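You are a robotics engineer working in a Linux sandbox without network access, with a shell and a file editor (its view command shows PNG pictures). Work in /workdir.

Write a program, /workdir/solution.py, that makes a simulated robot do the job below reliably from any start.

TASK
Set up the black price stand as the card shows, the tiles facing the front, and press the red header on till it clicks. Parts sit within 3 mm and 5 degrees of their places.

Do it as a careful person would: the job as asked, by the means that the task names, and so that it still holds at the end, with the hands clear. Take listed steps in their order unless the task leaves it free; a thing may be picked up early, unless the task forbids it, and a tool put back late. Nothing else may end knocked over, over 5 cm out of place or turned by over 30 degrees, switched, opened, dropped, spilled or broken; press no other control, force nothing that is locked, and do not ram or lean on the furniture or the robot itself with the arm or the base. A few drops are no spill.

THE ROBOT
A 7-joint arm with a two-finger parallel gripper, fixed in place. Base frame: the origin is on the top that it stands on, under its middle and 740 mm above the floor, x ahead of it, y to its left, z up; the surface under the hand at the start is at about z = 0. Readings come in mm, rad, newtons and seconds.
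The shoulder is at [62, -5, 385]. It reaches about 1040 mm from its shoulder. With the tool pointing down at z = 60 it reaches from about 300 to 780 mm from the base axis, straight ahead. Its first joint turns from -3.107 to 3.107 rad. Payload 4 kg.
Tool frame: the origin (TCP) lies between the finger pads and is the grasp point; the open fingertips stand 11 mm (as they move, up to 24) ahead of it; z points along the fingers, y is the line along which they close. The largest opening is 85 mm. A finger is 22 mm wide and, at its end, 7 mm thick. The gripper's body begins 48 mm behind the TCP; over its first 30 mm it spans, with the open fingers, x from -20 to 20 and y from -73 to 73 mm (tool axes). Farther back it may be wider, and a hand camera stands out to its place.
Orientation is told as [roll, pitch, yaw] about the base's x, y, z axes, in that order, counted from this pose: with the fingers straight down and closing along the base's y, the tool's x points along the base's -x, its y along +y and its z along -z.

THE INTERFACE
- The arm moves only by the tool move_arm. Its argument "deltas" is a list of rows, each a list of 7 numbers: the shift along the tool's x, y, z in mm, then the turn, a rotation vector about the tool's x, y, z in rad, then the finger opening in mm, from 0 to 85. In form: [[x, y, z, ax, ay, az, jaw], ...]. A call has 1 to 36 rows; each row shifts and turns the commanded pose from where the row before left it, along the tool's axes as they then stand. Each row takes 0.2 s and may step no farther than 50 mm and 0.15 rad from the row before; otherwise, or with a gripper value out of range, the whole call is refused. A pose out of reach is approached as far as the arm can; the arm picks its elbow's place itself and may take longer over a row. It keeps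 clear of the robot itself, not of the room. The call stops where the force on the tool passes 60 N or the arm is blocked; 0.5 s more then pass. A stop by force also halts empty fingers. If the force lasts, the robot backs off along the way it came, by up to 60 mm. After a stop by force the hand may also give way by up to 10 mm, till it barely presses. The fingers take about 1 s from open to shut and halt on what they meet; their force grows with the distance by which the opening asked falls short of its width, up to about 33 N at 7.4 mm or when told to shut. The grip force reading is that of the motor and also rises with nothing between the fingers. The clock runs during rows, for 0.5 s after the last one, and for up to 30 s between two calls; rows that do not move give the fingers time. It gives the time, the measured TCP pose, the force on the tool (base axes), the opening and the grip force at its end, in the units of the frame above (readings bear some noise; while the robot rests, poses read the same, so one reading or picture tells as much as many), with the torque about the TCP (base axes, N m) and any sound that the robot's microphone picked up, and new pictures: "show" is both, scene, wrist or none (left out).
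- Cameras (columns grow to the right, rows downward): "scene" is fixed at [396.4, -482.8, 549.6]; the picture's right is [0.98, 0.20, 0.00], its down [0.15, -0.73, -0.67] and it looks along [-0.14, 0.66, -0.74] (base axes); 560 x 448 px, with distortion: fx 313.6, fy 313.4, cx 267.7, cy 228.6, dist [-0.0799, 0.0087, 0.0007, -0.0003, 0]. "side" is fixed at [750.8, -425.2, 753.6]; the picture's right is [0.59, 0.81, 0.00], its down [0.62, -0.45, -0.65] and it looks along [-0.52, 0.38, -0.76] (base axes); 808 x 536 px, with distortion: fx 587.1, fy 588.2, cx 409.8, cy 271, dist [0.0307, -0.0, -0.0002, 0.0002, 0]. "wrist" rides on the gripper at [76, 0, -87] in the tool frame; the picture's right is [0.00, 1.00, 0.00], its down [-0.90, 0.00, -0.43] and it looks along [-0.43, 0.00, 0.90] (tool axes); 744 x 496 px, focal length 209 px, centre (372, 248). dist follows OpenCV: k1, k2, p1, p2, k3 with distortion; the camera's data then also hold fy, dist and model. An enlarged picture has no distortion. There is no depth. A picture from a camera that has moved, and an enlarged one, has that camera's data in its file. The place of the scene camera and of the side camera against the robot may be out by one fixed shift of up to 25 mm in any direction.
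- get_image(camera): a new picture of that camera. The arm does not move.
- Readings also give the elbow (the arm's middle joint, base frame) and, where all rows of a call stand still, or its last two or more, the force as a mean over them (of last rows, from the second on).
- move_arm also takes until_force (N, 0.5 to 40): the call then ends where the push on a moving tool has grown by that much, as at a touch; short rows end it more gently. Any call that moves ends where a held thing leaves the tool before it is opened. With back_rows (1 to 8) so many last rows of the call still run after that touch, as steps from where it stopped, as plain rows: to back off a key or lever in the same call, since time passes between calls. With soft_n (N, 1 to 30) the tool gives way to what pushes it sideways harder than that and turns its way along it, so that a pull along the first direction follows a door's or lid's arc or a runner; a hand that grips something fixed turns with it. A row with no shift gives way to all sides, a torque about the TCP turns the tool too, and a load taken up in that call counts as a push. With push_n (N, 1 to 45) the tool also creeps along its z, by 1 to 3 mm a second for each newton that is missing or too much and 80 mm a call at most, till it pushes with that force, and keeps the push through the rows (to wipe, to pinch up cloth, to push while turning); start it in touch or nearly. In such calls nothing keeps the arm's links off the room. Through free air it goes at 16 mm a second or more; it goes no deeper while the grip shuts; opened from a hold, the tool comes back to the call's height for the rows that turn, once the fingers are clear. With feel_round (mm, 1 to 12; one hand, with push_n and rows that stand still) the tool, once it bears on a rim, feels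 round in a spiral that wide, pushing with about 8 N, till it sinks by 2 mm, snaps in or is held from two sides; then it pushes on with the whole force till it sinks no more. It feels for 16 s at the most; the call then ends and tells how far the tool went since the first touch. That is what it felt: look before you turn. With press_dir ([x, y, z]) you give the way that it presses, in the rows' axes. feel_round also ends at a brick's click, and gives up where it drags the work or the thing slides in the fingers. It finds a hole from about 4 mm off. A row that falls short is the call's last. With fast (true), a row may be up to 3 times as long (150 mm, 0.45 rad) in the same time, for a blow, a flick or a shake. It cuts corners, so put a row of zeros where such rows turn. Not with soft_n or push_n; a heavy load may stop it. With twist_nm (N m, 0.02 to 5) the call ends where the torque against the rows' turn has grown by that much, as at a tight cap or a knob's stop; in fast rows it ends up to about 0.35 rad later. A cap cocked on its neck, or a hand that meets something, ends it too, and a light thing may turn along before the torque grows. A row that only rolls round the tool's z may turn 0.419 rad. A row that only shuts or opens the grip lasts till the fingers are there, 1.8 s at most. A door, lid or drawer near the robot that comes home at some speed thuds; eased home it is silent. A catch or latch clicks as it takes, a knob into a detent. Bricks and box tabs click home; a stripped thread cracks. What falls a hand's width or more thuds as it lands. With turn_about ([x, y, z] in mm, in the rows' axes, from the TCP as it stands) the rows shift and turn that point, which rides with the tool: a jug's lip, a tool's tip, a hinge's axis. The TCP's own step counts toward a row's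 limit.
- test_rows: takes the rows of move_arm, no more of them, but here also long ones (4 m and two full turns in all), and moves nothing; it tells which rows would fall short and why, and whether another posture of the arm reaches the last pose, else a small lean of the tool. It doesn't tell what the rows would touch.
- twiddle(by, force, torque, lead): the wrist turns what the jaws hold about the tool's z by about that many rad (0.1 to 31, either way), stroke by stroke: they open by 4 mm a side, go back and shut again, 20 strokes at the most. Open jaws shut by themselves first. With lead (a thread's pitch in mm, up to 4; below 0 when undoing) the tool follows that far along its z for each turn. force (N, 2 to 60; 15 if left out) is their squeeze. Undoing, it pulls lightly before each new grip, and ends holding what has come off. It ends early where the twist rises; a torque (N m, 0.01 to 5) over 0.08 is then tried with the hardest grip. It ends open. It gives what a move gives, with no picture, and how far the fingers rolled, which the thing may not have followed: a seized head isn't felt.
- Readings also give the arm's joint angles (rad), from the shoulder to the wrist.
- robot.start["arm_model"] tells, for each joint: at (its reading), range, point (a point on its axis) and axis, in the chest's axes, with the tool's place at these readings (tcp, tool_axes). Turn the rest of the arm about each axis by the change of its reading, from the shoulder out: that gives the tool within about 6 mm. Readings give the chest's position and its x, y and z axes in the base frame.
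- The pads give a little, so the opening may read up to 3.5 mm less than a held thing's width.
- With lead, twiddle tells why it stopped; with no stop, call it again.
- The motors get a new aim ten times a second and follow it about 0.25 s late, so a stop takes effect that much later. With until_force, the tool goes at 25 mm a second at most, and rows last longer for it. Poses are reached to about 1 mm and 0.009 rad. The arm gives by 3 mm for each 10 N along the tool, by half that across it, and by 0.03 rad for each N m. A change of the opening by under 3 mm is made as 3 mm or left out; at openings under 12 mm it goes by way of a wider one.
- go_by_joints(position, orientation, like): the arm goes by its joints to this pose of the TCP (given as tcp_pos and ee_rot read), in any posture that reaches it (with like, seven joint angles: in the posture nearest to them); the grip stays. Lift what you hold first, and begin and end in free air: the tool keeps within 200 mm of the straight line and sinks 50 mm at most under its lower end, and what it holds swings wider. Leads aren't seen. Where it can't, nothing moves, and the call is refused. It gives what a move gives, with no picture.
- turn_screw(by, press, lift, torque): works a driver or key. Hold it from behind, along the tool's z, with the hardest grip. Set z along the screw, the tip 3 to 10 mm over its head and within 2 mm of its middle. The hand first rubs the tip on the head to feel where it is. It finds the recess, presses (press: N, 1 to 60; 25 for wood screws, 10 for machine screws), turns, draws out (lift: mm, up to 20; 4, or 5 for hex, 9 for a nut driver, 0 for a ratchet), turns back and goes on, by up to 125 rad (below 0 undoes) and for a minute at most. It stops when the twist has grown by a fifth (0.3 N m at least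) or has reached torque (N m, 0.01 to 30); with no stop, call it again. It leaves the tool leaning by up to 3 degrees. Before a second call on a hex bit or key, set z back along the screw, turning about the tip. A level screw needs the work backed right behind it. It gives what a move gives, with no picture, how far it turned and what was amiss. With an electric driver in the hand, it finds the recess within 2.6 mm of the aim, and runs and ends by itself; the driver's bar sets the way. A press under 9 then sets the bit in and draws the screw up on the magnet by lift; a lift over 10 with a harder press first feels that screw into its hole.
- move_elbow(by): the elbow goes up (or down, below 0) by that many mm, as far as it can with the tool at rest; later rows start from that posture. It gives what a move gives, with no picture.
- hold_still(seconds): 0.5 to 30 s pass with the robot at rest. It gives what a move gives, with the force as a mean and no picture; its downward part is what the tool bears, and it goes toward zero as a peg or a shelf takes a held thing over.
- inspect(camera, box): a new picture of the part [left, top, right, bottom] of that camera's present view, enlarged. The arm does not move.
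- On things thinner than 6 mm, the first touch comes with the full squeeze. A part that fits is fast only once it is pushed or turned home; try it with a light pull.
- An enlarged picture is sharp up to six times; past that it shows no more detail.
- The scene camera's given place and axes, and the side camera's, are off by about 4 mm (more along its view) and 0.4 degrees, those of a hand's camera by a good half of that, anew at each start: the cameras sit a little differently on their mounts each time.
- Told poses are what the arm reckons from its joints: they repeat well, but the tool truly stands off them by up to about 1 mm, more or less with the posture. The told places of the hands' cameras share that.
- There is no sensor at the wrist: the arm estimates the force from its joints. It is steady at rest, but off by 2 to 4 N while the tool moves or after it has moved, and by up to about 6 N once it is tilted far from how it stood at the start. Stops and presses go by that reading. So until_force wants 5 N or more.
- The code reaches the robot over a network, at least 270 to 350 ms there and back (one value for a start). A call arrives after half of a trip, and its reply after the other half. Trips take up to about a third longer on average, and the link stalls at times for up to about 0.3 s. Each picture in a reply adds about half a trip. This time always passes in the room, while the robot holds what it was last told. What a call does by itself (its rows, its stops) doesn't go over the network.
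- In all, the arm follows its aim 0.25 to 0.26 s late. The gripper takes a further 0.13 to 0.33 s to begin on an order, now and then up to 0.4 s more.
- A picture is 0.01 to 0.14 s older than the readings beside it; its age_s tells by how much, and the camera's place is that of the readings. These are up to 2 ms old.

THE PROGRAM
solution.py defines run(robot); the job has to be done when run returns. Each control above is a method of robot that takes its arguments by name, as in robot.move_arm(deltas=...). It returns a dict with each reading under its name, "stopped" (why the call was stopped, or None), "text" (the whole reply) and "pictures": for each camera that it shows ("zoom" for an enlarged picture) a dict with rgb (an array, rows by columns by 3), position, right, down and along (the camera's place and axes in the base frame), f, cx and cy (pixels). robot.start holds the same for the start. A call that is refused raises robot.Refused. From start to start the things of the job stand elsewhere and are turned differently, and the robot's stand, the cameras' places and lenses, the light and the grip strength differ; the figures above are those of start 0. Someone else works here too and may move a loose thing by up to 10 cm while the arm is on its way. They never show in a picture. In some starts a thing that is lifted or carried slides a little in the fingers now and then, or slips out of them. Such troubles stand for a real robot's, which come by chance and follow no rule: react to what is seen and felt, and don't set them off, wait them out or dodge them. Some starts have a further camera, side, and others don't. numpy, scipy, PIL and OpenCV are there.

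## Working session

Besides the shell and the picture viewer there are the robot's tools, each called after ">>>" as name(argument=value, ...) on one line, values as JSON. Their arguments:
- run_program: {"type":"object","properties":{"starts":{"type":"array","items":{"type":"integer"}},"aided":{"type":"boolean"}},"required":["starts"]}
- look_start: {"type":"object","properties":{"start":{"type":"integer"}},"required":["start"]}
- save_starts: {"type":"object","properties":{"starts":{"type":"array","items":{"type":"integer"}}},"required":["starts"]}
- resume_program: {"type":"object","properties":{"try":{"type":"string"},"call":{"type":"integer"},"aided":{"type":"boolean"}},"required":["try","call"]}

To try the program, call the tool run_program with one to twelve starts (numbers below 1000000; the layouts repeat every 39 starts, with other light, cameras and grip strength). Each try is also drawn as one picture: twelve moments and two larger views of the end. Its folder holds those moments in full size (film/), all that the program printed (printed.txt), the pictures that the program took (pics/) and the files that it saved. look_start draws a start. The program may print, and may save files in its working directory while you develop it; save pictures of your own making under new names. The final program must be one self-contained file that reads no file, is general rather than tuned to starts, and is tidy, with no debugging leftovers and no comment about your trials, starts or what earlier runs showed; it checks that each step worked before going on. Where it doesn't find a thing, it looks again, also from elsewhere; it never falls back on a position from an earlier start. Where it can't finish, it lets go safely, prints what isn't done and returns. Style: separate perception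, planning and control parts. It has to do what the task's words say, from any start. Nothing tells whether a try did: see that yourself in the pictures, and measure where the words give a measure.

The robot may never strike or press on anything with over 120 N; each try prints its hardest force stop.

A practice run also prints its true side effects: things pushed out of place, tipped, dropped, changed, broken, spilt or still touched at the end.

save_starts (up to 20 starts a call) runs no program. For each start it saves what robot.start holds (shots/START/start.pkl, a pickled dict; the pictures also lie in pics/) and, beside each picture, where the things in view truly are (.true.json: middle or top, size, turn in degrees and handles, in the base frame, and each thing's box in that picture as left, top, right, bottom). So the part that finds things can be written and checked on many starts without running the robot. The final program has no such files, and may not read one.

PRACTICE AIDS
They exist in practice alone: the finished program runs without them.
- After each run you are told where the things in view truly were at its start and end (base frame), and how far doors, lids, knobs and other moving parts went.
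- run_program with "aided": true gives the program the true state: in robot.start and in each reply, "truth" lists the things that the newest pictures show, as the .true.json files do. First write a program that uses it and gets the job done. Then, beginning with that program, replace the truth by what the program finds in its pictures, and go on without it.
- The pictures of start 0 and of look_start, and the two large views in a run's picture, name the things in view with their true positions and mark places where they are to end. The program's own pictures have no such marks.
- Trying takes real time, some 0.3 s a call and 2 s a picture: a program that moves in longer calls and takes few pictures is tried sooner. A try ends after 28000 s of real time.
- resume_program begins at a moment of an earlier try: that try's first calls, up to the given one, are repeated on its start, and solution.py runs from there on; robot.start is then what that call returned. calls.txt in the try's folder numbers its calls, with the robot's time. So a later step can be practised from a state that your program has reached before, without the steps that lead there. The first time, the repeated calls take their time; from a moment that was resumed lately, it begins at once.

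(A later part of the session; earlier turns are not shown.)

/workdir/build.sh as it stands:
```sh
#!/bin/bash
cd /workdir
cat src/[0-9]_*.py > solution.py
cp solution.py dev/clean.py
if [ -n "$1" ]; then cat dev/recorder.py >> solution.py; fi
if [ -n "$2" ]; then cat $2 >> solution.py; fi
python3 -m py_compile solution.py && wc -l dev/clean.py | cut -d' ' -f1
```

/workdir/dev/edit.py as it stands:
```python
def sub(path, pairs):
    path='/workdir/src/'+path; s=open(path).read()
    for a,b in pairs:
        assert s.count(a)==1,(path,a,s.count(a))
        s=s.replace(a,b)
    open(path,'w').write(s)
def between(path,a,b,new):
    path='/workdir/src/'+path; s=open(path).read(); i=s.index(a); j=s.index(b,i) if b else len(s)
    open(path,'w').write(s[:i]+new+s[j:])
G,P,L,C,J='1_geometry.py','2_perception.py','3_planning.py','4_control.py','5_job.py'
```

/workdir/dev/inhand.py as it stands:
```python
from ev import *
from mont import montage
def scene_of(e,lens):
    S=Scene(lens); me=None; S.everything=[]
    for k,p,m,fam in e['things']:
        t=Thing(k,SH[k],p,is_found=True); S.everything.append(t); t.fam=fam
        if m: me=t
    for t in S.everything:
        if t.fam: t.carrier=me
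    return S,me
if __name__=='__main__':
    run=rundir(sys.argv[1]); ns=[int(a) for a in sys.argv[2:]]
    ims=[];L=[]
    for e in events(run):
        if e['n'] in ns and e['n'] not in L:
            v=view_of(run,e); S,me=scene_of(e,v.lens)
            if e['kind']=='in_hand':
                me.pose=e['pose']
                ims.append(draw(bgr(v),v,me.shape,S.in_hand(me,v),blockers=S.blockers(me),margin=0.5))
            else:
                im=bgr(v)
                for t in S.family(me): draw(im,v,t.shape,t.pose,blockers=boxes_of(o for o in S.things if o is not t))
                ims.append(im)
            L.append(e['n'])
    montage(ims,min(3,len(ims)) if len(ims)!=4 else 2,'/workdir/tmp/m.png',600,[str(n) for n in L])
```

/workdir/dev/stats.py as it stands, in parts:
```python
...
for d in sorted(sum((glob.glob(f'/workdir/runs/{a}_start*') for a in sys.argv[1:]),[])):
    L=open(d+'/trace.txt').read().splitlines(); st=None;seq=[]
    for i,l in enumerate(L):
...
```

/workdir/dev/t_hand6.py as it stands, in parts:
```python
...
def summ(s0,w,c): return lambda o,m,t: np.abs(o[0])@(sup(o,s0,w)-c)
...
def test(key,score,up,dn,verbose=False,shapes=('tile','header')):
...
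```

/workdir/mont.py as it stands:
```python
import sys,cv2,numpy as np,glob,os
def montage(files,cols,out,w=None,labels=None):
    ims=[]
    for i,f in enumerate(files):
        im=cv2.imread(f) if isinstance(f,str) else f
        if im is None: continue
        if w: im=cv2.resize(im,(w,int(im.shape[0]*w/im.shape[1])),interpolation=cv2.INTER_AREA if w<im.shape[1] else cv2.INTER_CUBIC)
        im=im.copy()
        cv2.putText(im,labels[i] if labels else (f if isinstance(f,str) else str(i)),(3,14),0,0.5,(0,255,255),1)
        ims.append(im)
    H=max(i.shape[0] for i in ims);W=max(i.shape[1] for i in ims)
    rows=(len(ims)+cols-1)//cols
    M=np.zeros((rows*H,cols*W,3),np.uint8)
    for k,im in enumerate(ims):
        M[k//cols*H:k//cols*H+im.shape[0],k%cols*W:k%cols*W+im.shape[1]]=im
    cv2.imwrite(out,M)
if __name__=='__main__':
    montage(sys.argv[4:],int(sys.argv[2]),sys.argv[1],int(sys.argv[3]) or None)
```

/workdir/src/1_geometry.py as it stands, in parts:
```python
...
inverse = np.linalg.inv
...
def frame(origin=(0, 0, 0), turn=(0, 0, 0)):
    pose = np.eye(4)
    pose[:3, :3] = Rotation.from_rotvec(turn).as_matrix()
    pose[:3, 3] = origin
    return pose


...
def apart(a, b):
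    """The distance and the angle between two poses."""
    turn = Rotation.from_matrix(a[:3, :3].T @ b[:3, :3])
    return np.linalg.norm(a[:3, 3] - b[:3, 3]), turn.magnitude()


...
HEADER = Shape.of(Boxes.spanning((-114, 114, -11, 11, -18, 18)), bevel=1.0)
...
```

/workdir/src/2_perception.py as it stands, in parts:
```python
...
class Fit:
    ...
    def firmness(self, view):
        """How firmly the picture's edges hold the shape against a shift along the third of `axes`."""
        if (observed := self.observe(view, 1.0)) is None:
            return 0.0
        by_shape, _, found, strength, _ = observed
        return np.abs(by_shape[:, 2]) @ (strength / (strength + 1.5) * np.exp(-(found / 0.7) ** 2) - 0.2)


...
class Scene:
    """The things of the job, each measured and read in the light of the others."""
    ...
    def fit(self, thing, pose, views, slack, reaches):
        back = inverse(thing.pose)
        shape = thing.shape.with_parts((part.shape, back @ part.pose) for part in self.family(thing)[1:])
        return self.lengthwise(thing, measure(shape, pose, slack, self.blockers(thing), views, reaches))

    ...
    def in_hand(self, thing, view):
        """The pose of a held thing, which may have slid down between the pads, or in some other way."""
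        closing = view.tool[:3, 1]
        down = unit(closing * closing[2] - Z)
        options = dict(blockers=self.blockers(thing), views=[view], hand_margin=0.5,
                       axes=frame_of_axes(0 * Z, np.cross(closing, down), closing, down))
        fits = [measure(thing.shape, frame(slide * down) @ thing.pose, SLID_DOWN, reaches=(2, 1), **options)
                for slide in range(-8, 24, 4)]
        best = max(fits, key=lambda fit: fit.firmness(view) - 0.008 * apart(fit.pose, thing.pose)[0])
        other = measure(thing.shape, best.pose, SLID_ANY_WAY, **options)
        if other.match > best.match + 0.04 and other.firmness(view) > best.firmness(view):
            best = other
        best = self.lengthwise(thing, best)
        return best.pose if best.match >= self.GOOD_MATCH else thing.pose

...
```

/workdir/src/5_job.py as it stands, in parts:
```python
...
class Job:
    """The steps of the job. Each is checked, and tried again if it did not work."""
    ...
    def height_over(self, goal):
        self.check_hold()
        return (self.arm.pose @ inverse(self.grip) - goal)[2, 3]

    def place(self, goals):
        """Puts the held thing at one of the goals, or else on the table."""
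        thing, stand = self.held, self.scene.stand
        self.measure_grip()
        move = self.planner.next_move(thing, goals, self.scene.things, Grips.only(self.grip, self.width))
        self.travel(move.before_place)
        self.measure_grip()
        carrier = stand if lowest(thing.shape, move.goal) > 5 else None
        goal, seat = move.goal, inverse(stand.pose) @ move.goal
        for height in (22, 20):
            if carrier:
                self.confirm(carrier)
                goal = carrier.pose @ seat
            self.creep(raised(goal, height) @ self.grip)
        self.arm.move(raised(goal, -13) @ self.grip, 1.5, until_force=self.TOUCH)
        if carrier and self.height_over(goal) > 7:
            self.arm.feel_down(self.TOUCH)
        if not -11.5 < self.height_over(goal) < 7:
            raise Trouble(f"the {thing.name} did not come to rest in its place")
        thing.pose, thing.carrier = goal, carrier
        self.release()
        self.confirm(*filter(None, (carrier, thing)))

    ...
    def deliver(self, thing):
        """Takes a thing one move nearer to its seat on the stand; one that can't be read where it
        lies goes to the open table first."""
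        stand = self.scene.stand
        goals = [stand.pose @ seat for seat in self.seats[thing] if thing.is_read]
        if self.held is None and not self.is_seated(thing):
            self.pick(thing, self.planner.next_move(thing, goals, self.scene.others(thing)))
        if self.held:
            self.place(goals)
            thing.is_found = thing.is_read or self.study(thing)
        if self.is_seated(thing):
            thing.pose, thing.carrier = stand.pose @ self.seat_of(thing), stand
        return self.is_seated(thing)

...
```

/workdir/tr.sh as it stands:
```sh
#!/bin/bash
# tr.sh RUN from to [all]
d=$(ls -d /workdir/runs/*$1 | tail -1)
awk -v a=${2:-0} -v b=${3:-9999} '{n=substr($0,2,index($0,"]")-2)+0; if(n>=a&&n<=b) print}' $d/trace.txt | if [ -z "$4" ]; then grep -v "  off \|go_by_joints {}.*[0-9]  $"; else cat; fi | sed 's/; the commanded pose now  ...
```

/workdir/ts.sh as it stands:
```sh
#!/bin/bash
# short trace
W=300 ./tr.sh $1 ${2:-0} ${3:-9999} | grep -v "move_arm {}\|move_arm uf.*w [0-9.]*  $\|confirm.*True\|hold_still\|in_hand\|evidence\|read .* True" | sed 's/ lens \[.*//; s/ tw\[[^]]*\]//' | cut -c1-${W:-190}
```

```bash
cd /workdir && for f in runs/0{2[0-9]}_*/trace.txt runs/02*/trace.txt; do [ -f $f ] && grep -H -B3 -A2 "feel_round" $f | grep -v " off " | sed "s/runs\///; s/\/trace.txt//; s/{.*feel_round.*}/FEEL/; s/: the force on the tool changed.*//; s/{'until_force': /uf/" | cut -c1-130; done; grep -c "did not come to rest" runs/02*/trace.txt | grep -v ":0"; grep -h RECOVER runs/02[2-9]*/trace.txt | sed 's/.*RECOVER//' | cut -c1-60 | sort | uniq -c | sort -rn
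cd dev && python3 - <<'E'
from t_hand6 import *
test('a',summ(1.5,.7,.2),.04,.008,True,('tile',))
test('a',summ(1.5,.7,.2),.04,.008,True,('header',))
E
```

```text
020_start13-[ 78]     move_arm uf10.0} [432.2 148.8  78.5] F [ 0.3 -0.3  0.7] w 14.0 STOP stopped in row 8
020_start13:[ 79]     move_arm FEEL [432.  149.1  65. ] F [-0.1 -0.3  0.9] w 14.0 STOP stopped in row 4: it sank and bears again, 
020_start13-[ 80]     move_arm {} [431.9 149.1  65. ] F [ 0.4 -0.1 -0.3] w 30.1  
020_start13-[ 81]     move_arm uf10.0} [433.5 149.5 140.7] F [ 0.9 -1.  -2.5] w 30.1  
--
020_start13-[415]     move_arm uf10.0} [488.7 185.7 117.3] F [ 0.5  0.1 -0.3] w 22.0 STOP stopped in row 11
020_start13:[416]     move_arm FEEL [491.3 189.  108.3] F [0.8 0.1 1.3] w 22.0 STOP stopped in row 4: it sank and bears again, or 
020_start13-[417]     move_arm {} [491.3 189.  108.2] F [ 0.8  0.2 -0.4] w 38.3  
020_start13-[418]     move_arm uf10.0} [491.5 189.6 183.5] F [ 0.3 -0.9 -1.5] w 38.3  
020_start2-[120]     move_arm uf10.0} [ 418.9 -190.8   76. ] F [1.1 0.8 2.6] w 14.1 STOP stopped in row 12
020_start2:[121]     move_arm FEEL [ 418.3 -191.    75.5] F [ 1.3 -2.   8. ] w 14.1  
020_start2-[121] RECOVER the tile did not come to rest in its place
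020_start2-[122]     move_arm uf20} [ 417.1 -188.6  131.9] F [-0.1  0.3 -0.6] w 14.1  
--
020_start2-[267]     move_arm uf10.0} [ 357.6 -208.8   76.8] F [-0.9  1.1  0.1] w 14.1 STOP stopped in row 7
020_start2:[268]     move_arm FEEL [ 356.8 -208.2   64.5] F [-4.3 -1.7 10.5] w 14.1  
020_start2-[269]     move_arm {} [ 356.7 -208.    64.6] F [-0.6  0.1  0.7] w 30.0  
020_start2-[270]     move_arm uf10.0} [ 357.3 -206.9  135.5] F [ 1.4  0.1 -0.4] w 30.0  
022_start15-[107]     move_arm uf10.0} [454.1 312.3  86.5] F [ 0.8 -0.1  2.1] w 13.9 STOP stopped in row 9
022_start15:[108]     move_arm FEEL [454.1 311.7  74.1] F [ 0.1 -0.5  2.4] w 13.9 STOP stopped in row 4: it sank and bears again, 
022_start15-[109]     move_arm {} [454.  311.7  74. ] F [ 1.  -0.4  1.4] w 29.6  
022_start15-[110]     move_arm uf10.0} [473.2 311.  146.8] F [ 0.   1.1 -0.4] w 29.6  
022_start18-[ 92]     move_arm uf10.0} [376.  253.1  76.4] F [-0.3 -1.5 -1.3] w 14.1 STOP stopped in row 9
022_start18:[ 93]     move_arm FEEL [375.8 252.1  64.4] F [ 7.1 -1.2  6.1] w 14.1  
022_start18-[ 94]     move_arm {} [375.9 252.   64.4] F [ 1.  -1.3 -1.1] w 30.0  
022_start18-[ 95]     move_arm uf10.0} [369.8 250.5 135. ] F [ 0.3 -0.5  0.9] w 30.0  
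022_start22-[ 50]     move_arm uf10.0} [332.9 316.9  77.2] F [-1.1  1.8  1. ] w 14.0 STOP stopped in row 8
022_start22:[ 51]     move_arm FEEL [332.8 318.   64.5] F [-0.4  0.   0.1] w 14.0 STOP stopped in row 4: it sank and bears again, 
022_start22-[ 52]     move_arm {} [332.8 318.   64.4] F [ 0.  -0.3 -1.1] w 30.0  
022_start22-[ 53]     move_arm uf10.0} [333.2 318.8 139.1] F [-1.  -0.4 -1.7] w 30.0  
022_start25-[110]     move_arm uf10.0} [ 378.5 -244.6   83.3] F [-1.4  0.2 -0.3] w 14.0 STOP stopped in row 9
022_start25:[111]     move_arm FEEL [ 378.2 -244.6   70.8] F [-1.4  0.1  0. ] w 14.0 STOP stopped in row 4: it sank and bears agai
022_start25-[112]     move_arm {} [ 378.2 -244.6   70.7] F [-0.5 -0.2 -0.7] w 29.6  
022_start25-[113]     move_arm uf10.0} [ 378.7 -245.1  145.4] F [ 2.4 -1.7 -1.5] w 29.6  
023_start28-[ 64]     move_arm uf10.0} [471.3 315.1  77.1] F [0.6 0.9 1.6] w 14.0 STOP stopped in row 9
023_start28:[ 65]     move_arm FEEL [470.6 314.7  64.5] F [ 3.  -0.3  0.2] w 14.0 STOP stopped in row 4: it sank and bears again, 
023_start28-[ 66]     move_arm {} [470.6 314.7  64.3] F [ 2.7 -0.3 -0.7] w 29.9  
023_start28-[ 67]     move_arm uf10.0} [470.9 314.6 140.3] F [ 1.5 -0.4 -1.4] w 29.9  
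023_start33-[202]     move_arm uf10.0} [447.  170.6 124.1] F [-0.1 -0.9  1.1] w 22.0 STOP stopped in row 13
023_start33:[203]     move_arm FEEL [450.3 173.3 117.9] F [-0.7  2.1  5.9] w 22.0 STOP stopped in row 4: it sank and bears again, 
023_start33-[204]     move_arm {} [450.5 173.4 117.7] F [-1.4  1.8  2.9] w 38.1  
023_start33-[205]     move_arm uf10.0} [448.5 171.2 193.2] F [-1.8 -1.2  0.2] w 38.1  
023_start36-[ 65]     move_arm uf10.0} [ 407.1 -207.1   81.4] F [0.2 0.4 0.8] w 14.0 STOP stopped in row 8
023_start36:[ 66]     move_arm FEEL [ 406.3 -206.7   68.3] F [ 1.9 -0.9  2.4] w 14.0 STOP stopped in row 4: it sank and bears agai
023_start36-[ 67]     move_arm {} [ 406.3 -206.7   68.2] F [ 2.6 -1.1  1.6] w 29.5  
023_start36-[ 68]     move_arm uf10.0} [ 425.5 -199.7  140.6] F [ 1.8  1.3 -0.7] w 29.5  
023_start37-[107]     move_arm uf10.0} [ 423.  -148.7   65.3] F [ 0.6 -1.4  4. ] w 14.0 STOP stopped in row 13
023_start37:[108]     move_arm FEEL [ 423.6 -147.5   65.1] F [-5.5 -4.   7. ] w 14.0  
023_start37-[108] RECOVER the tile did not come to rest in its place
023_start37-[109]     move_arm uf20} [ 426.9 -146.4  122.6] F [-0.6 -2.3 -1.2] w 14.0  
025_start33-[163]     move_arm uf10.0} [514.1 241.5 127.5] F [ 2.2 -2.2  0.9] w 22.0 STOP stopped in row 12
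025_start33:[164]     move_arm FEEL [516.3 245.  118.4] F [ 1.2 -0.7  3.1] w 22.0 STOP stopped in row 4: it sank and bears again, 
025_start33-[165]     move_arm {} [516.2 245.2 117.3] F [1.5 0.1 1.2] w 38.1  
025_start33-[166]     move_arm uf10.0} [541.7 273.  182.4] F [ 1.3 -0.1  1.7] w 38.1  
026_start122-[ 85]     move_arm uf10.0} [364.4  61.6  76.8] F [-1.1 -2.6 -1.2] w 14.0 STOP stopped in row 7
026_start122:[ 86]     move_arm FEEL [365.4  61.2  64.7] F [3.  3.5 5.4] w 14.0  
026_start122-[ 87]     move_arm {} [365.5  61.5  64.8] F [-0.5 -1.3  0.1] w 29.6  
026_start122-[ 88]     move_arm uf10.0} [360.2  57.8 136.1] F [ 0.2 -0.9 -0.8] w 29.6  
026_start129-[143]     move_arm uf10.0} [ 413.7 -254.9  117.5] F [-3.9 -0.4 -1.7] w 22.0 STOP stopped in row 11
026_start129:[144]     move_arm FEEL [ 414.3 -245.8  111.7] F [-7.9 -1.3 10.9] w 22.0  
026_start129-[145]     move_arm {} [ 414.3 -246.   111.8] F [-2.3 -1.7  1.5] w 38.1  
026_start129-[146]     move_arm uf10.0} [ 455.8 -244.7  172.8] F [-2.  -0.5  0.6] w 38.1  
026_start130-[113]     move_arm uf10.0} [471.3 175.2  82.1] F [-1.2  0.5  2.2] w 14.1 STOP stopped in row 9
026_start130:[114]     move_arm FEEL [470.5 175.   69.3] F [-0.6 -1.4  3. ] w 14.1 STOP stopped in row 4: it sank and bears again,
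026_start130-[115]     move_arm {} [470.6 174.9  69.3] F [-0.7 -0.7  2.2] w 29.6  
026_start130-[116]     move_arm uf10.0} [470.2 174.2 144.8] F [-0.9 -0.2  0.1] w 29.6  
026_start132-[100]     move_arm uf10.0} [311.7 319.7  81.7] F [-0.9 -0.2  1.5] w 14.0 STOP stopped in row 10
026_start132:[101]     move_arm FEEL [310.9 319.   69.2] F [ 0.1 -2.5  7.3] w 14.0  
026_start132-[102]     move_arm {} [311.2 318.9  69.2] F [-0.4  0.8  0.2] w 30.0  
026_start132-[103]     move_arm uf10.0} [310.4 319.7 141.2] F [-0.8  0.3 -0.9] w 30.0  
027_start137-[ 61]     move_arm uf10.0} [248.3 482.   81.9] F [-0.6 -1.   0.4] w 13.9 STOP stopped in row 9
027_start137:[ 62]     move_arm FEEL [249.2 481.   69.3] F [6.2 0.1 8.4] w 13.9  
027_start137-[ 63]     move_arm {} [249.3 481.1  69.3] F [0.9 1.6 0.7] w 29.9  
027_start137-[ 64]     move_arm uf10.0} [243.4 479.7 139. ] F [ 1.9  2.2 -0.5] w 29.9  
027_start139-[ 95]     move_arm uf10.0} [293.3 449.   80.9] F [0.2 0.6 0.9] w 13.9 STOP stopped in row 10
027_start139:[ 96]     move_arm FEEL [294.1 450.1  68.7] F [-4.   6.5  7.2] w 13.9  
027_start139-[ 97]     move_arm {} [294.  450.3  68.7] F [-0.9  1.1  0.7] w 29.9  
027_start139-[ 98]     move_arm uf10.0} [296.3 442.2 138.6] F [ 0.   1.2 -1. ] w 29.9  
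029_start145-[ 62]     move_arm uf10.0} [471.9 313.2  82.6] F [-0.5 -1.3 -2.9] w 14.0 STOP stopped in row 11
029_start145:[ 63]     move_arm FEEL [472.1 313.3  70.4] F [ 1.4 -1.4  0. ] w 14.0 STOP stopped in row 4: it sank and bears again,
029_start145-[ 64]     move_arm {} [472.1 313.3  70.4] F [ 1.8 -1.1 -0.6] w 29.6  
029_start145-[ 65]     move_arm uf10.0} [471.9 313.3 146. ] F [ 0.3  0.8 -2.1] w 29.9  
029_start149-[ 82]     move_arm uf10.0} [271.5 560.6  74.9] F [0.2 0.2 2.6] w 14.1 STOP stopped in row 12
029_start149:[ 83]     move_arm FEEL [268.5 563.1  74.9] F [ 3.7 -4.1  6.9] w 14.1  
029_start149-[ 83] RECOVER the tile did not come to rest in its place
029_start149-[ 84]     move_arm uf20} [265.3 563.3 130.5] F [ 0.5 -1.8 -1.2] w 14.1  
--
029_start149-[175]     move_arm uf10.0} [272.5 491.5 115.1] F [-0.3 -1.3 -1.5] w 22.0 STOP stopped in row 13
029_start149:[176]     move_arm FEEL [271.1 492.3 109.3] F [-1.3 -5.6  8.7] w 22.0  
029_start149-[177]     move_arm {} [271.  492.4 109.4] F [ 0.7 -0.6  1. ] w 38.4  
029_start149-[178]     move_arm uf10.0} [271.7 492.4 180.7] F [-0.5 -0.1 -1.6] w 38.4  
029_start154-[ 61]     move_arm uf10.0} [468.7 -91.2  76. ] F [ 2.5 -1.2  0.5] w 13.9 STOP stopped in row 9
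029_start154:[ 62]     move_arm FEEL [467.8 -90.2  63.8] F [-3.   4.5  7.8] w 13.9  
029_start154-[ 63]     move_arm {} [467.8 -89.9  63.9] F [-0.2 -1.3  0.3] w 30.0  
029_start154-[ 64]     move_arm uf10.0} [449.3 -89.2 133.4] F [1.2 0.1 0.2] w 30.0  
runs/020_start2/trace.txt:1
runs/023_start27/trace.txt:1
runs/023_start37/trace.txt:1
runs/029_start149/trace.txt:3
     14  the tile slipped out of the fingers
     13  the card was not found
     10  the header is not where it was
      5  the tile did not come to rest in its place
      5  the stand was not found
      4  the tile holder was not found
      4  the header slipped out of the fingers
      2  the stand is not where it was
      1  the header did not click
      1  not every sign of the card was found on a tile
      1  no place to look from
[('s/017_start4', 257, 'tile', -6, 24), ('s/017_start4', 281, 'tile', 0, 7), ('s/017_start4', 281, 'tile', 6, 7), ('s/017_start4', 281, 'tile', 12, 7), ('s/017_start4', 281, 'tile', 18, 7), ('s/017_start4', 281, 'tile', -6, 23), ('s/017_start5', 111, 'tile', 6, -6), ('s/017_start5', 111, 'tile', 12, -6), ('s/017_start5', 111, 'tile', 18, -6), ('020_start12', 178, 'tile', -6, 13), ('020_start13', 281, 'tile', -6, 4), ('020_start16', 112, 'tile', 6, -4), ('020_start16', 112, 'tile', 12, -13), ('020_start16', 112, 'tile', 18, -13), ('020_start16', 206, 'tile', 0, -4), ('020_start16', 206, 'tile', 6, -4), ('020_start16', 206, 'tile', 12, -13), ('020_start16', 206, 'tile', 18, -13), ('s/020_start2', 125, 'tile', 0, 4), ('s/020_start2', 125, 'tile', 6, 4), ('s/020_start2', 125, 'tile', 12, 4), ('s/020_start2', 125, 'tile', 18, 4), ('s/020_start2', 125, 'tile', -6, 4), ('s/020_start4', 217, 'tile', 18, -20), ('s/020_start4', 220, 'tile', -6, 22), ('022_start15', 84, 'tile', 6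, -14), ('022_start15', 84, 'tile', 12, -14), ('022_start15', 84, 'tile', 18, -14), ('022_start17', 175, 'tile', -6, 15), ('022_start17', 220, 'tile', 6, -4), ('022_start17', 220, 'tile', 12, -4), ('022_start17', 220, 'tile', 18, -4), ('022_start19', 101, 'tile', -6, 14), ('022_start19', 128, 'tile', 6, -13), ('022_start19', 128, 'tile', 12, -13), ('022_start19', 128, 'tile', 18, -13), ('022_start19', 128, 'tile', -6, 15), ('022_start20', 182, 'tile', 12, -14), ('022_start20', 182, 'tile', 18, -14), ('022_start22', 70, 'tile', 0, -4), ('022_start22', 70, 'tile', 6, -4), ('022_start22', 70, 'tile', 12, -4), ('022_start22', 70, 'tile', 18, -4), ('023_start27', 37, 'tile', 0, -4), ('023_start27', 37, 'tile', 6, -5), ('023_start27', 37, 'tile', 12, -5), ('023_start27', 37, 'tile', 18, -5), ('023_start27', 37, 'tile', -6, -4), ('023_start27', 41, 'tile', 0, -4), ('023_start27', 41, 'tile', 6, -4), ('023_start27', 41, 'tile', 12, -5), ('023_start27', 41, 'tile', 18, -5), ('023_start27', 41, 'tile', -6, -4), ('023_start27', 43, 'tile', 0, -5), ('023_start27', 43, 'tile', 6, -5), ('023_start27', 43, 'tile', 12, -5), ('023_start27', 43, 'tile', 18, -5), ('023_start27', 131, 'tile', 0, 14), ('023_start27', 131, 'tile', 6, 14), ('023_start27', 131, 'tile', 12, -13), ('023_start27', 131, 'tile', 18, -16), ('023_start27', 131, 'tile', -6, 14), ('023_start27', 140, 'tile', -6, 4), ('023_start27', 143, 'tile', -6, 22), ('023_start27', 164, 'tile', 18, -19), ('023_start31', 103, 'tile', 12, -10), ('023_start31', 103, 'tile', 18, -10), ('023_start32', 103, 'tile', 18, -20), ('023_start33', 106, 'tile', 18, -14), ('023_start35', 97, 'tile', 6, -10), ('023_start35', 97, 'tile', 12, -10), ('023_start35', 97, 'tile', 18, -10), ('023_start35', 104, 'tile', 6, -4), ('023_start35', 104, 'tile',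 12, -4), ('023_start35', 104, 'tile', 18, -4), ('023_start36', 38, 'tile', -6, 8), ('023_start36', 99, 'tile', 6, -8), ('023_start36', 99, 'tile', 12, -8), ('023_start36', 99, 'tile', 18, -8), ('023_start37', 105, 'tile', 0, -7), ('023_start37', 105, 'tile', 6, -11), ('023_start37', 105, 'tile', 12, -11), ('023_start37', 105, 'tile', 18, -11), ('s/025_start3', 38, 'tile', 6, -4), ('s/025_start3', 38, 'tile', 12, -10), ('s/025_start3', 38, 'tile', 18, -10), ('026_start123', 98, 'tile', 6, -6), ('026_start123', 98, 'tile', 12, -6), ('026_start123', 98, 'tile', 18, -6), ('026_start131', 187, 'tile', 0, -4), ('026_start131', 187, 'tile', 6, -4), ('026_start131', 187, 'tile', 12, -4), ('026_start131', 187, 'tile', 18, -4), ('026_start131', 187, 'tile', -6, -4), ('026_start132', 116, 'tile', 0, -4), ('026_start132', 116, 'tile', 6, -4), ('026_start132', 116, 'tile', 12, -4), ('026_start132', 116, 'tile', 18, -4), ('026_start132', 116, 'tile', -6, -4)]
[('020_start13', 410, 'header', 12, -12), ('020_start13', 410, 'header', 18, -12), ('020_start13', 413, 'header', 18, -15), ('022_start13', 150, 'header', -6, 7), ('022_start19', 191, 'header', 6, -8), ('022_start19', 191, 'header', 12, -12), ('022_start19', 191, 'header', 18, -20), ('022_start19', 191, 'header', -6, 4), ('022_start23', 154, 'header', 18, -31), ('026_start126', 161, 'header', 0, 4), ('026_start126', 161, 'header', 6, 4), ('026_start126', 161, 'header', 12, 4), ('026_start126', 161, 'header', -6, 4), ('026_start126', 164, 'header', 0, 4), ('026_start126', 164, 'header', 6, 4), ('026_start126', 164, 'header', 12, 4), ('026_start126', 164, 'header', 18, 4), ('026_start126', 164, 'header', -6, 5), ('026_start130', 195, 'header', 0, 8), ('026_start130', 195, 'header', 6, 8), ('026_start130', 195, 'header', 12, 7), ('026_start130',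 195, 'header', -6, 8), ('026_start131', 212, 'header', 18, -15)]
```

```bash
cd /workdir/dev && python3 - <<'E'
from edit import *
sub(P,[('''        best = max(fits, key=lambda fit: fit.firmness(view) - 0.008 * apart(fit.pose, thing.pose)[0])
''','''        slides = np.array([(fit.pose - thing.pose)[:3, 3] @ down for fit in fits])
        doubts = np.maximum(0.008 * slides, -0.04 * slides)
        best = fits[np.argmax([fit.firmness(view) for fit in fits] - doubts)]
''')])
sub(J,[('''        if not -11.5 < self.height_over(goal) < 7:
''','''        if not -11.5 < self.height_over(goal) < (7 if carrier else 25):
'''),
('''        """Takes a thing one move nearer to its seat on the stand; one that can't be read where it
        lies goes to the open table first."""
        stand = self.scene.stand
        goals = [stand.pose @ seat for seat in self.seats[thing] if thing.is_read]
''','''        """Takes a thing one move nearer to its seat on the stand. It goes to the open table first if
        it can't be read where it lies, or if it keeps failing in the grip in which it is held."""
        stand = self.scene.stand
        take_afresh = self.held is not None and self.attempt % 2 == 0
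        goals = [stand.pose @ seat for seat in self.seats[thing] if thing.is_read and not take_afresh]
''')])
E
cd .. && cat dev/x_drop.py && ./build.sh dev && OMP_NUM_THREADS=1 python3 dev/inhand.py 029_start149 77 87 90 108
```

```text
# dev only: lets things fall on purpose, to practise the recovery
_DROPPED = {}
_RNG = [None]
def _let_fall(job, target):
    arm = job.arm
    way = inverse(arm.aim) @ target
    turn = Rotation.from_matrix(way[:3, :3]).as_rotvec()
    count = int(np.clip(np.ceil(max(np.linalg.norm(way[:3, 3]) / 25, np.linalg.norm(turn) / 0.14)), 1, 36))
    rows = [[*Rotation.from_rotvec(-turn * k / count).apply(way[:3, 3] / count), *turn / count, 0 if k < count - 2 else job.width + 10] for k in range(count)]
    arm.note(arm.call("move_arm", deltas=np.array(rows).tolist())); arm.aim = arm.pose
    arm.set_jaw(job.width + 12); arm.note(arm.call("hold_still", seconds=1.0))
    if job.phase == "lift": arm.move(raised(arm.aim, 40))
    arm.set_jaw(0); _say("LET FALL", job.phase, _p(arm.pose))
    job.check_hold()
_pick0, _creep0, _travel0 = Job.pick, Job.creep, Job.travel
def _pick(self, thing, move):
    rng = _RNG[0] = _RNG[0] or np.random.default_rng(int(abs(self.scene.stand.place[0]) + _SEED))
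    self.phase = None
    if _DROPPED.get(thing, 0) < 1:
        _DROPPED[thing] = _DROPPED.get(thing, 0) + 1
        self.phase = rng.choice(["lift", "carry", "carry", "carry", "hover"])
    _pick0(self, thing, move)
def _creep(self, target):
    if self.held and getattr(self, "phase", None) in ("lift", "hover") and (self.phase == "lift" or target[2, 3] < self.arm.aim[2, 3]):
        t = self.arm.aim.copy(); t[:3, 3] += _RNG[0].uniform(0.3, 1.0) * (target - t)[:3, 3] * (1 if self.phase == "lift" else 0.6) + _RNG[0].normal(0, 1.0, 3)
        _let_fall(self, t)
    _creep0(self, target)
def _travel(self, posture):
    if self.held and getattr(self, "phase", None) == "carry":
        u = _RNG[0].choice([_RNG[0].uniform(0.03, 0.25), _RNG[0].uniform(0, 1), _RNG[0].uniform(0.75, 0.97)])
        a, b = self.arm.aim, self.planner.kinematics.poses(posture)[0]
        t = a @ frame(turn=u * Rotation.from_matrix(a[:3, :3].T @ b[:3, :3]).as_rotvec()); t[:3, 3] = a[:3, 3] + u * (b - a)[:3, 3]
        _let_fall(self, t)
    _travel0(self, posture)
Job.pick, Job.creep, Job.travel = _pick, _creep, _travel
_SEED = 0
1852
```

```bash
cd /workdir && cat > dev/x_slide.py <<'E'

# dev only: spoils the in-hand estimate for the first grip of the second tile and of the header
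_PICKS = []
_pick1, _in_hand1 = Job.pick, Scene.in_hand
def _pick(self, thing, move):
    _PICKS.append(thing); _pick1(self, thing, move); self.scene.spoil = None
    first = _PICKS.count(thing) == 1
    if first and (thing.shape is HEADER or len(set(_PICKS)) == 2):
        self.scene.spoil = frame(-11 * Z) @ self.arm.pose
        self.grip = inverse(frame(11 * Z) @ self.arm.pose @ inverse(self.grip)) @ self.arm.pose
def _in_hand(self, thing, view):
    return thing.pose if self.spoil is not None else _in_hand1(self, thing, view)
Job.pick, Scene.in_hand = _pick, _in_hand
E
./build.sh dev dev/x_slide.py
```

```text
1852
```

>>> run_program(starts=[0,20], aided=true)

```text
start 0: the program ran to its end; ended at 564 s after 199 calls; force stops 0; side effects: none; picture: runs/030_start0/film.png
truly, at the start (base frame, mm): price stand middle [275.0, -142.0, 42.0], turned -163.0 degrees; currency tile middle [516.0, -305.0, 39.0], turned -164.0 degrees; number two tile middle [563.0, -209.0, 39.0], turned -164.0 degrees; number six tile middle [33.0, -176.0, 39.0], turned -158.0 degrees; number two tile middle [-4.0, -277.0, 39.0], turned -158.0 degrees; sale header middle [257.0, -313.0, 18.0], turned -178.0 degrees; number nine tile middle [494.0, -228.0, 39.0], turned -164.0 degrees; number three tile middle [585.0, -286.0, 39.0], turned -164.0 degrees; tile holder middle [539.0, -257.0, 9.0], turned -164.0 degrees
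truly, at the end (base frame, mm): price stand middle [276.0, -141.0, 42.0], turned -164.0 degrees; currency tile middle [343.0, -122.0, 43.0], turned -164.0 degrees; number two tile middle [210.0, -161.0, 43.0], turned -164.0 degrees; number six tile middle [255.0, -147.0, 43.0], turned -164.0 degrees; number two tile middle [298.0, -135.0, 43.0], turned -164.0 degrees; sale header middle [276.0, -141.0, 92.0], turned -164.0 degrees; number nine tile middle [494.0, -228.0, 39.0], turned -164.0 degrees; tile holder middle [539.0, -257.0, 9.0], turned -164.0 degrees
Trying again, as the header did not come to rest in its place.
Trying again, as the header did not come to rest in its place.
The price stand is set up as the card shows, and the header has clicked on.
calls 199 cpu 69 MB 291 GOOD 1.2 mm 0 deg

start 20: the program ran to its end; ended at 629 s after 246 calls; force stops 0; side effects: none; picture: runs/030_start20/film.png
truly, at the start (base frame, mm): price stand middle [249.0, 457.0, 42.0], turned -87.0 degrees; currency tile middle [208.0, 658.0, 39.0], turned -117.0 degrees; number two tile middle [169.0, 758.0, 39.0], turned -117.0 degrees; number six tile middle [250.0, 174.0, 39.0], turned -82.0 degrees; number two tile middle [339.0, 114.0, 39.0], turned -82.0 degrees; sale header middle [350.0, 487.0, 18.0], turned -86.0 degrees; number nine tile middle [329.0, 185.0, 39.0], turned -82.0 degrees; price change card middle [529.0, 538.0, 133.0], turned -96.0 degrees; tile holder middle [294.0, 144.0, 9.0], turned -82.0 degrees; number four tile middle [259.0, 103.0, 39.0], turned -82.0 degrees
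truly, at the end (base frame, mm): price stand middle [240.0, 456.0, 42.0], turned -88.0 degrees; currency tile middle [238.0, 525.0, 43.0], turned -88.0 degrees; number two tile middle [243.0, 387.0, 43.0], turned -88.0 degrees; number six tile middle [241.0, 433.0, 43.0], turned -88.0 degrees; number two tile middle [240.0, 479.0, 43.0], turned -88.0 degrees; sale header middle [240.0, 456.0, 92.0], turned -88.0 degrees; number nine tile middle [329.0, 185.0, 39.0], turned -82.0 degrees; tile holder middle [294.0, 144.0, 9.0], turned -82.0 degrees; number nine tile middle [137.0, 694.0, 39.0], turned -117.0 degrees; number four tile middle [259.0, 103.0, 39.0], turned -82.0 degrees; number three tile middle [241.0, 722.0, 39.0], turned -117.0 degrees; tile holder middle [189.0, 708.0, 9.0], turned -117.0 degrees; price change card middle [529.0, 538.0, 133.0], turned -96.0 degrees
Trying again, as the tile slipped out of the fingers.
Trying again, as the header did not come to rest in its place.
Trying again, as the stand is not where it was.
Trying again, as the header slipped out of the fingers.
Trying again, as the stand was not found again.
The price stand is set up as the card shows, and the header has clicked on.
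calls 246 cpu 69 MB 453 GOOD 0.8 mm 0 deg
```

```bash
cd /workdir && grep -n "RECOVER" runs/030_start20/trace.txt; ./ts.sh 030_start20 150 236 | sed 's/: the force on the tool changed.*//' | cut -c1-175; echo; grep -A3 -B2 feel_round runs/030_start0/trace.txt | grep -v " off " | sed "s/{.*feel_round.*}/FEEL/" | cut -c1-140
```

```text
95:[ 55] RECOVER the tile slipped out of the fingers
258:[148] RECOVER the header did not come to rest in its place
267:[155] RECOVER the stand is not where it was
282:[167] RECOVER the header slipped out of the fingers
301:[194] RECOVER the stand was not found again
[152]   put header (237.5 456.8 142.5 y-88.4 t0.0) -> (249.3 456.5 91.9 y-87.1 t0.0) w22 lean 0/1 grip [0.43 0.55 4.81]
[155] confirm stand False (249.3 456.5 -0.1 y-87.1 t0.0) m0.41/22 err[-0.2 9.4 -0.1 y0.9 tilt0]
[155] RECOVER the stand is not where it was
[164] candidates stand (240.4 455.2 -0.0 y-88.2 t0.0) (238.9 501.9 -0.0 y-88.3 t0.0)
[167]     go_by_joints {} [200.8 415.7 180.2] F [-1.2  1.   1.2] w 0.0 STOP the held thing left the tool; the commanded pose is now the measured one 
[167] RECOVER the header slipped out of the fingers
[173] settle stand False (238.9 501.9 -0.0 y-88.3 t0.0) m0.74/440 err[-45.9 0.5 -0.0 y-0.3 tilt0]
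[194] candidates stand 
[194] candidates stand 
[194] candidates stand 
[194] candidates stand 
[194] candidates stand 
[194] candidates stand 
[194] RECOVER the stand was not found again
[201] tumbled header (168.4 421.7 18.6 y90.1 t179.2)err[0.3 0.4 0.6 y0.1 tilt0] (258.2 449.8 22.7 y92.1 t76.1)err[-27.8 90.2 4.7 y2.1 tilt0] (178.1 421.4 36.2 y-90.1 t58.7)err
[205] settle header True (168.2 421.6 18.0 y90.0 t180.0) m0.99/134 err[0.4 0.2 -0.0 y-0.0 tilt0]
[211] candidates stand (240.6 455.6 0.0 y-88.0 t0.0)
[215] settle stand True (240.6 455.5 -0.0 y-88.1 t0.0) m0.92/457 err[0.5 0.6 -0.0 y-0.1 tilt0]
[215] move header (168.2 421.6 18.0 y90.0 t0.0) -> (240.6 455.5 92.0 y91.9 t0.0) w22 lean 0/0 grip [-30.     0.    16.24]
[225]   put header (168.6 422.2 123.0 y90.0 t0.2) -> (240.6 455.5 92.0 y91.9 t0.0) w22 lean 0/0 grip [-30.33  -0.16  16.6 ]
[233]     move_arm uf10.0} [241.8 425.5 109.4] F [0.2 0.8 0.7] w 22.0 STOP stopped in row 18: touch 

[143]     move_arm {'until_force': 10.0} [ 281.6 -140.1  115.7] F [-1.1  0.5  0.6] w 22.0 STOP stopped in row 8: the force on the tool chang
[144]     move_arm FEEL [ 282.6 -139.8  115. ] F [-0.2  2.4  5.6] w 22.0  
[144] RECOVER the header did not come to rest in its place
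[145]     move_arm {'until_force': 20} [ 282.5 -139.6  147.2] F [-0.2  2.5 -1.4] w 22.0  
--
[155]     move_arm {'until_force': 10.0} [ 282.4 -140.   115.2] F [0.8 0.7 1.5] w 22.0 STOP stopped in row 10: the force on the tool changed
[156]     move_arm FEEL [ 282.7 -139.4  114.4] F [-4.3  0.5  6.5] w 22.0  
[156] RECOVER the header did not come to rest in its place
[157]     move_arm {'until_force': 20} [ 285.3 -138.4  163.4] F [ 0.4  2.  -2.2] w 22.0  
```

```bash
cd /workdir && awk '{s=$0; sub(/^\[ */,"",s); k=s+0; if(k>=46&&k<=72) print}' runs/030_start0/trace.txt | grep -v " off \|go_by_joints" | cut -c1-200 | sed 's/stopped in row/row/; s/: the force on the tool changed.*//; s/ tw\[[^]]*\]//'
```

```text
[ 46]     move_arm {'until_force': 10.0} [ 261.5 -173.1  139.4] F [ 0.4  1.6 -0.3] w 56.0  
[ 47] confirm stand True (275.1 -141.6 -0.5 y-163.0 t0.2) m0.96/161 err[-0.2 -0.5 -0.5 y0.0 tilt0]
[ 47] confirm tile True (253.3 -148.6 42.5 y-162.9 t0.2) m1.00/26 err[-0.1 0.7 -0.5 y0.1 tilt0]
[ 47] move tile (-4.6 -276.8 39.1 y-158.4 t0.0) -> (297.1 -134.8 42.4 y-163.0 t0.2) w14 lean 0/0 grip [-0.    0.   21.48]
[ 48]     move_arm {} [ 261.5 -173.   139.4] F [ 0.2  1.1 -0.7] w 30.0  
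[ 50] confirm tile holder True (14.1 -225.8 -0.2 y21.7 t0.0) m1.00/132 err[-0.2 -0.2 -0.2 y-0.3 tilt0]
[ 50] confirm tile True (-4.8 -276.4 38.8 y-158.2 t0.0) m1.00/26 err[0.5 -0.9 -0.2 y-0.2 tilt0]
[ 51]     move_arm {'until_force': 10.0} [  -4.8 -276.8   90.4] F [0.3 1.5 0.6] w 29.6  
[ 52] confirm tile holder True (14.0 -226.0 -0.4 y21.7 t0.1) m1.00/113 err[-0.0 -0.0 -0.4 y-0.3 tilt0]
[ 52] confirm tile True (-4.8 -276.6 38.6 y-158.3 t0.0) m1.00/26 err[0.6 -0.7 -0.4 y-0.3 tilt0]
[ 53]     move_arm {'until_force': 10.0} [  -5.  -276.4   59.9] F [0.8 1.4 1. ] w 29.6  
[ 54]     move_arm {} [  -5.  -276.4   60.2] F [0.8 1.2 1.2] w 14.0  
[ 55]     move_arm {'until_force': 15.0} [  -5.1 -276.7  156.9] F [ 1.6  0.5 -1.3] w 14.0  
[ 56]   put tile (-5.0 -276.7 146.3 y-158.2 t0.1) -> (460.0 -130.0 30.0 y90.0 t0.0) w14 lean 0/0 grip [-0.38  0.28 10.11]
[ 59]     move_arm {'until_force': 15.0} [ 459.6 -130.2   61.9] F [0.1 1.7 0.8] w 14.0  
[ 60]     move_arm {'until_force': 15.0} [ 459.4 -130.    59.2] F [0.3 1.9 0.5] w 14.0  
[ 61]     move_arm {'until_force': 10.0} [ 459.8 -130.4   51.3] F [0.6 0.9 1.5] w 14.0 STOP row 10
[ 62]     move_arm {} [ 459.8 -130.4   51.3] F [0.7 0.5 0.8] w 29.6  
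[ 63]     move_arm {'until_force': 10.0} [ 459.1 -130.1  126.2] F [-0.3  1.4 -0.5] w 29.6  
[ 64] confirm tile True (459.9 -130.3 30.3 y89.9 t0.0) m1.00/32 err[-0.3 0.1 0.3 y-0.1 tilt0]
[ 64] move tile (459.9 -130.3 30.3 y89.9 t0.0) -> (297.1 -134.8 42.4 y-163.0 t0.2) w14 lean 15/15 grip [-5.56  0.   20.75]
[ 65]     move_arm {} [ 458.9 -130.1  126.2] F [-0.3  1.3 -0.7] w 30.0  
[ 67] confirm tile True (459.3 -130.7 29.9 y90.6 t0.0) m1.00/32 err[-0.7 0.7 -0.1 y0.6 tilt0]
[ 68]     move_arm {'until_force': 10.0} [ 459.2 -144.5   79.4] F [0.2 1.3 0. ] w 29.6  
[ 69] confirm tile True (459.5 -130.2 30.0 y90.1 t0.0) m1.00/32 err[-0.2 0.5 -0.0 y0.1 tilt0]
[ 70]     move_arm {'until_force': 10.0} [ 459.6 -135.8   50.3] F [1.3 0.8 0. ] w 29.6  
[ 71]     move_arm {} [ 459.7 -135.9   50.3] F [1.6 0.7 0.2] w 14.0  
[ 72]     move_arm {'until_force': 15.0} [ 459.6 -136.   155.5] F [ 0.6  1.8 -0.8] w 14.0  
```

```bash
cd /workdir && ./build.sh && cmp solution.py dev/clean.py && awk 'length>110' solution.py; grep -n -i "truth\|open(\|pickle\|debug\|trial\|earlier\|print(" solution.py; sed -n '/^# The job/,$p' solution.py | sed -n '150,400p'
```

```text
1852
1710:        print(f"Trying again, as {trouble}.")
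1849:        print("The price stand is set up as the card shows, and the header has clicked on.")
1852:        print(f"Stopped, as {trouble}: {job.undone()}.")
                self.go_to_see(0.5 * heading(self.azimuth + 2.1 * k + self.attempt), np.concatenate(patches))
                views.append([self.look(patch) for patch in patches])
            for middle, its_views in zip(middles, zip(*views)):
                if thing.shape in (TILE, HEADER):
                    candidates = self.scene.tumbled_candidates(thing, its_views, area.at(frame(middle)))
                else:
                    search = Search(its_views, middle, 130, 4, ROBOT_BASE + self.scene.card.boxes)
                    candidates = self.scene.standing_candidates(thing, search)
                if self.find(thing, candidates):
                    return
        raise Trouble(f"the {thing.name} was not found again")

    def confirm(self, *things):
        """Measures things once more from where the hand is, and gives the view."""
        view = self.look(self.scene.outline(things[0]))
        for thing in things:
            if not self.scene.confirm(thing, view):
                thing.lose()
                raise Trouble(f"the {thing.name} is not where it was")
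        return view

    # ---- Picking and placing ---------------------------------------------------------

    def has_lost_hold(self):
        return self.held is not None and self.arm.opening < self.width - 5

    def check_hold(self):
        if self.has_lost_hold():
            raise Trouble(f"the {self.held.name} slipped out of the fingers") from None

    def pick(self, thing, move):
        """Takes a thing in the move's grip and lifts it."""
        self.arm.set_jaw(min(move.width + JAW_MARGIN, 85))
        self.travel(move.before_pick)
        for distance in (30, 0):
            self.confirm(*filter(None, (thing.carrier, thing)))
            self.creep(thing.pose @ move.grip @ frame(-distance * Z))
        self.arm.set_jaw(0)
        thing.lose()
        if abs(self.arm.opening - move.width) > 4:
            raise Trouble(f"the fingers did not shut on the {thing.name}")
        self.held, self.width = thing, move.width
        self.grip = between_pads(inverse(thing.pose) @ self.arm.pose, move.grip)
        self.creep(raised(self.arm.aim, lift_for(thing.shape, thing.pose)))

    def measure_grip(self):
        """Looks how the held thing now sits in the fingers."""
        thing = self.held
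        thing.pose = self.arm.pose @ inverse(self.grip)
        view = self.arm.look(hand_boxes(self.arm.opening), thing.boxes.grown(15).corners())
        self.grip = inverse(self.scene.in_hand(thing, view)) @ view.tool

    def height_over(self, goal):
        self.check_hold()
        return (self.arm.pose @ inverse(self.grip) - goal)[2, 3]

    def place(self, goals):
        """Puts the held thing at one of the goals, or else on the table."""
        thing, stand = self.held, self.scene.stand
        self.measure_grip()
        move = self.planner.next_move(thing, goals, self.scene.things, Grips.only(self.grip, self.width))
        self.travel(move.before_place)
        self.measure_grip()
        carrier = stand if lowest(thing.shape, move.goal) > 5 else None
        goal, seat = move.goal, inverse(stand.pose) @ move.goal
        for height in (22, 20):
            if carrier:
                self.confirm(carrier)
                goal = carrier.pose @ seat
            self.creep(raised(goal, height) @ self.grip)
        self.arm.move(raised(goal, -13) @ self.grip, 1.5, until_force=self.TOUCH)
        if carrier and self.height_over(goal) > 7:
            self.arm.feel_down(self.TOUCH)
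        if not -11.5 < self.height_over(goal) < (7 if carrier else 25):
            raise Trouble(f"the {thing.name} did not come to rest in its place")
        thing.pose, thing.carrier = goal, carrier
        self.release()
        self.confirm(*filter(None, (carrier, thing)))

    def release(self):
        self.arm.set_jaw(min(self.width + JAW_MARGIN, 85))
        self.held.is_found, self.held = True, None
        self.creep(self.arm.aim @ BACK_OFF, tolerance=10.0)

    def recover(self, trouble):
        """After a trouble: gets the hand into free air, and looks which things have left their places."""
        print(f"Trying again, as {trouble}.")
        if self.has_lost_hold():
            self.held.pose, self.held = self.arm.pose @ inverse(self.grip), None
        if self.held is None and self.arm.jaw == 0:
            self.arm.set_jaw(np.clip(self.arm.opening + 10, 30, 85))
        self.rise(150 + 15 * self.attempt)
        view = self.look()
        for thing in self.scene.things:
            if thing.shape is not CARD and not thing.carrier and self.scene.has_gone(thing, view):
                thing.is_found = False

    def lost_things(self):
        """The things that the survey had found and whose places are no longer known."""
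        return [thing for thing in self.scene.missing if self.seats and thing is not self.held]

    def persist(self, step, *arguments):
        """Repeats a step till it tells that it is done, finding lost things again on the way."""
        reason = "a step kept failing"
        for self.attempt in range(self.ATTEMPTS):
            try:
                while lost := self.lost_things():
                    self.find_again(lost[0])
                if step(*arguments):
                    return
            except Trouble as trouble:
                reason = str(trouble)
                self.recover(trouble)
        raise Trouble(reason)

    # ---- The steps -------------------------------------------------------------------

    def plan(self):
        """Reads the card and the tiles, and chooses the tile for each slot."""
        scene = self.scene
        self.survey()
        self.seats = self.planner.assignment(scene.tiles, scene.card.glyphs, scene.stand, scene.things) or {}
        if not self.seats:
            for thing in (scene.card, *scene.holders):
                thing.is_found = False
            raise Trouble("not every sign of the card was found on a tile")
        return True

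    def seat_of(self, thing):
        """The seat on the stand in which a thing sits the right way round, or None."""
        for seat in self.seats.get(thing, ()):
            distance, angle = apart(thing.pose, self.scene.stand.pose @ seat)
            if thing.is_found and thing.is_read and distance < 3 and angle < 0.07:
                return seat
        return None

    def is_seated(self, thing):
        return self.seat_of(thing) is not None

    def deliver(self, thing):
        """Takes a thing one move nearer to its seat on the stand. It goes to the open table first if
        it can't be read where it lies, or if it keeps failing in the grip in which it is held."""
        stand = self.scene.stand
        take_afresh = self.held is not None and self.attempt % 2 == 0
        goals = [stand.pose @ seat for seat in self.seats[thing] if thing.is_read and not take_afresh]
        if self.held is None and not self.is_seated(thing):
            self.pick(thing, self.planner.next_move(thing, goals, self.scene.others(thing)))
        if self.held:
            self.place(goals)
            thing.is_found = thing.is_read or self.study(thing)
        if self.is_seated(thing):
            thing.pose, thing.carrier = stand.pose @ self.seat_of(thing), stand
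        return self.is_seated(thing)

    def proofread(self, *parts):
        """Looks at the stand from the front. True if these parts sit right and all tiles show their signs."""
        stand = self.scene.stand
        self.go_to_see(-stand.pose[:3, 1], self.scene.outline(stand))
        view = self.confirm(stand, *parts)
        for tile in self.seats:
            if tile.shape is TILE:
                self.scene.read(tile, [view])
        return all(map(self.is_seated, self.seats))

    def press(self):
        """Presses on the middle of the header with the shut fingers and listens for the click."""
        header = self.scene.header
        if self.deliver(header) and not self.arm.has_clicked:
            self.arm.set_jaw(0)
            self.travel(self.planner.pressing(header, self.scene.things))
            self.confirm(self.scene.stand, header)
            above = self.arm.aim
            self.creep(raised(above, -25))
            for force in (30, 40):
                if not self.arm.has_clicked:
                    self.arm.move(raised(above, -62), 1.5, until_force=force)
                    self.arm.move(raised(above, -30))
            self.arm.move(above)
            if not self.arm.has_clicked:
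                header.lose()
                raise Trouble("the header did not click")
        return self.is_seated(header)

    def work(self):
        """The whole job: reading, the tiles, the header and a last look."""
        self.persist(self.plan)
        for _ in range(3):
            for tile in self.seats:
                self.persist(self.deliver, tile)
            try:
                if self.proofread(*self.seats):
                    break
            except Trouble as trouble:
                self.recover(trouble)
        else:
            raise Trouble("the tiles would not stay as the card shows them")
        self.seats[self.scene.header] = [HEADER_SEAT, HEADER_SEAT @ HALF_TURN]
        self.arm.has_clicked = False
        self.persist(self.press)
        self.arm.set_jaw(85)
        self.persist(self.proofread, self.scene.header)

    def withdraw(self):
        """Sets down what is still held, on a free spot or else right below, and takes the hand clear."""
        with suppress(Trouble):
            if self.held and not self.has_lost_hold():
                self.place([])
        with suppress(Trouble):
            if self.held and not self.has_lost_hold():
                self.arm.move(raised(self.arm.pose, -self.arm.pose[2, 3]), until_force=self.TOUCH)
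                self.release()
        with suppress(Trouble):
            self.rise(180)

    def undone(self):
        tiles = sum(self.is_seated(thing) for thing in self.seats if thing.shape is TILE)
        is_on = self.is_seated(self.scene.header) and self.arm.has_clicked
        return (f"{len(SLOTS) - tiles} of the tiles still to be set, "
                f"the header {'is' if is_on else 'not'} pressed on")


def run(robot):
    job = Job(robot)
    try:
        job.work()
        print("The price stand is set up as the card shows, and the header has clicked on.")
    except Exception as trouble:
        job.withdraw()
        print(f"Stopped, as {trouble}: {job.undone()}.")
```

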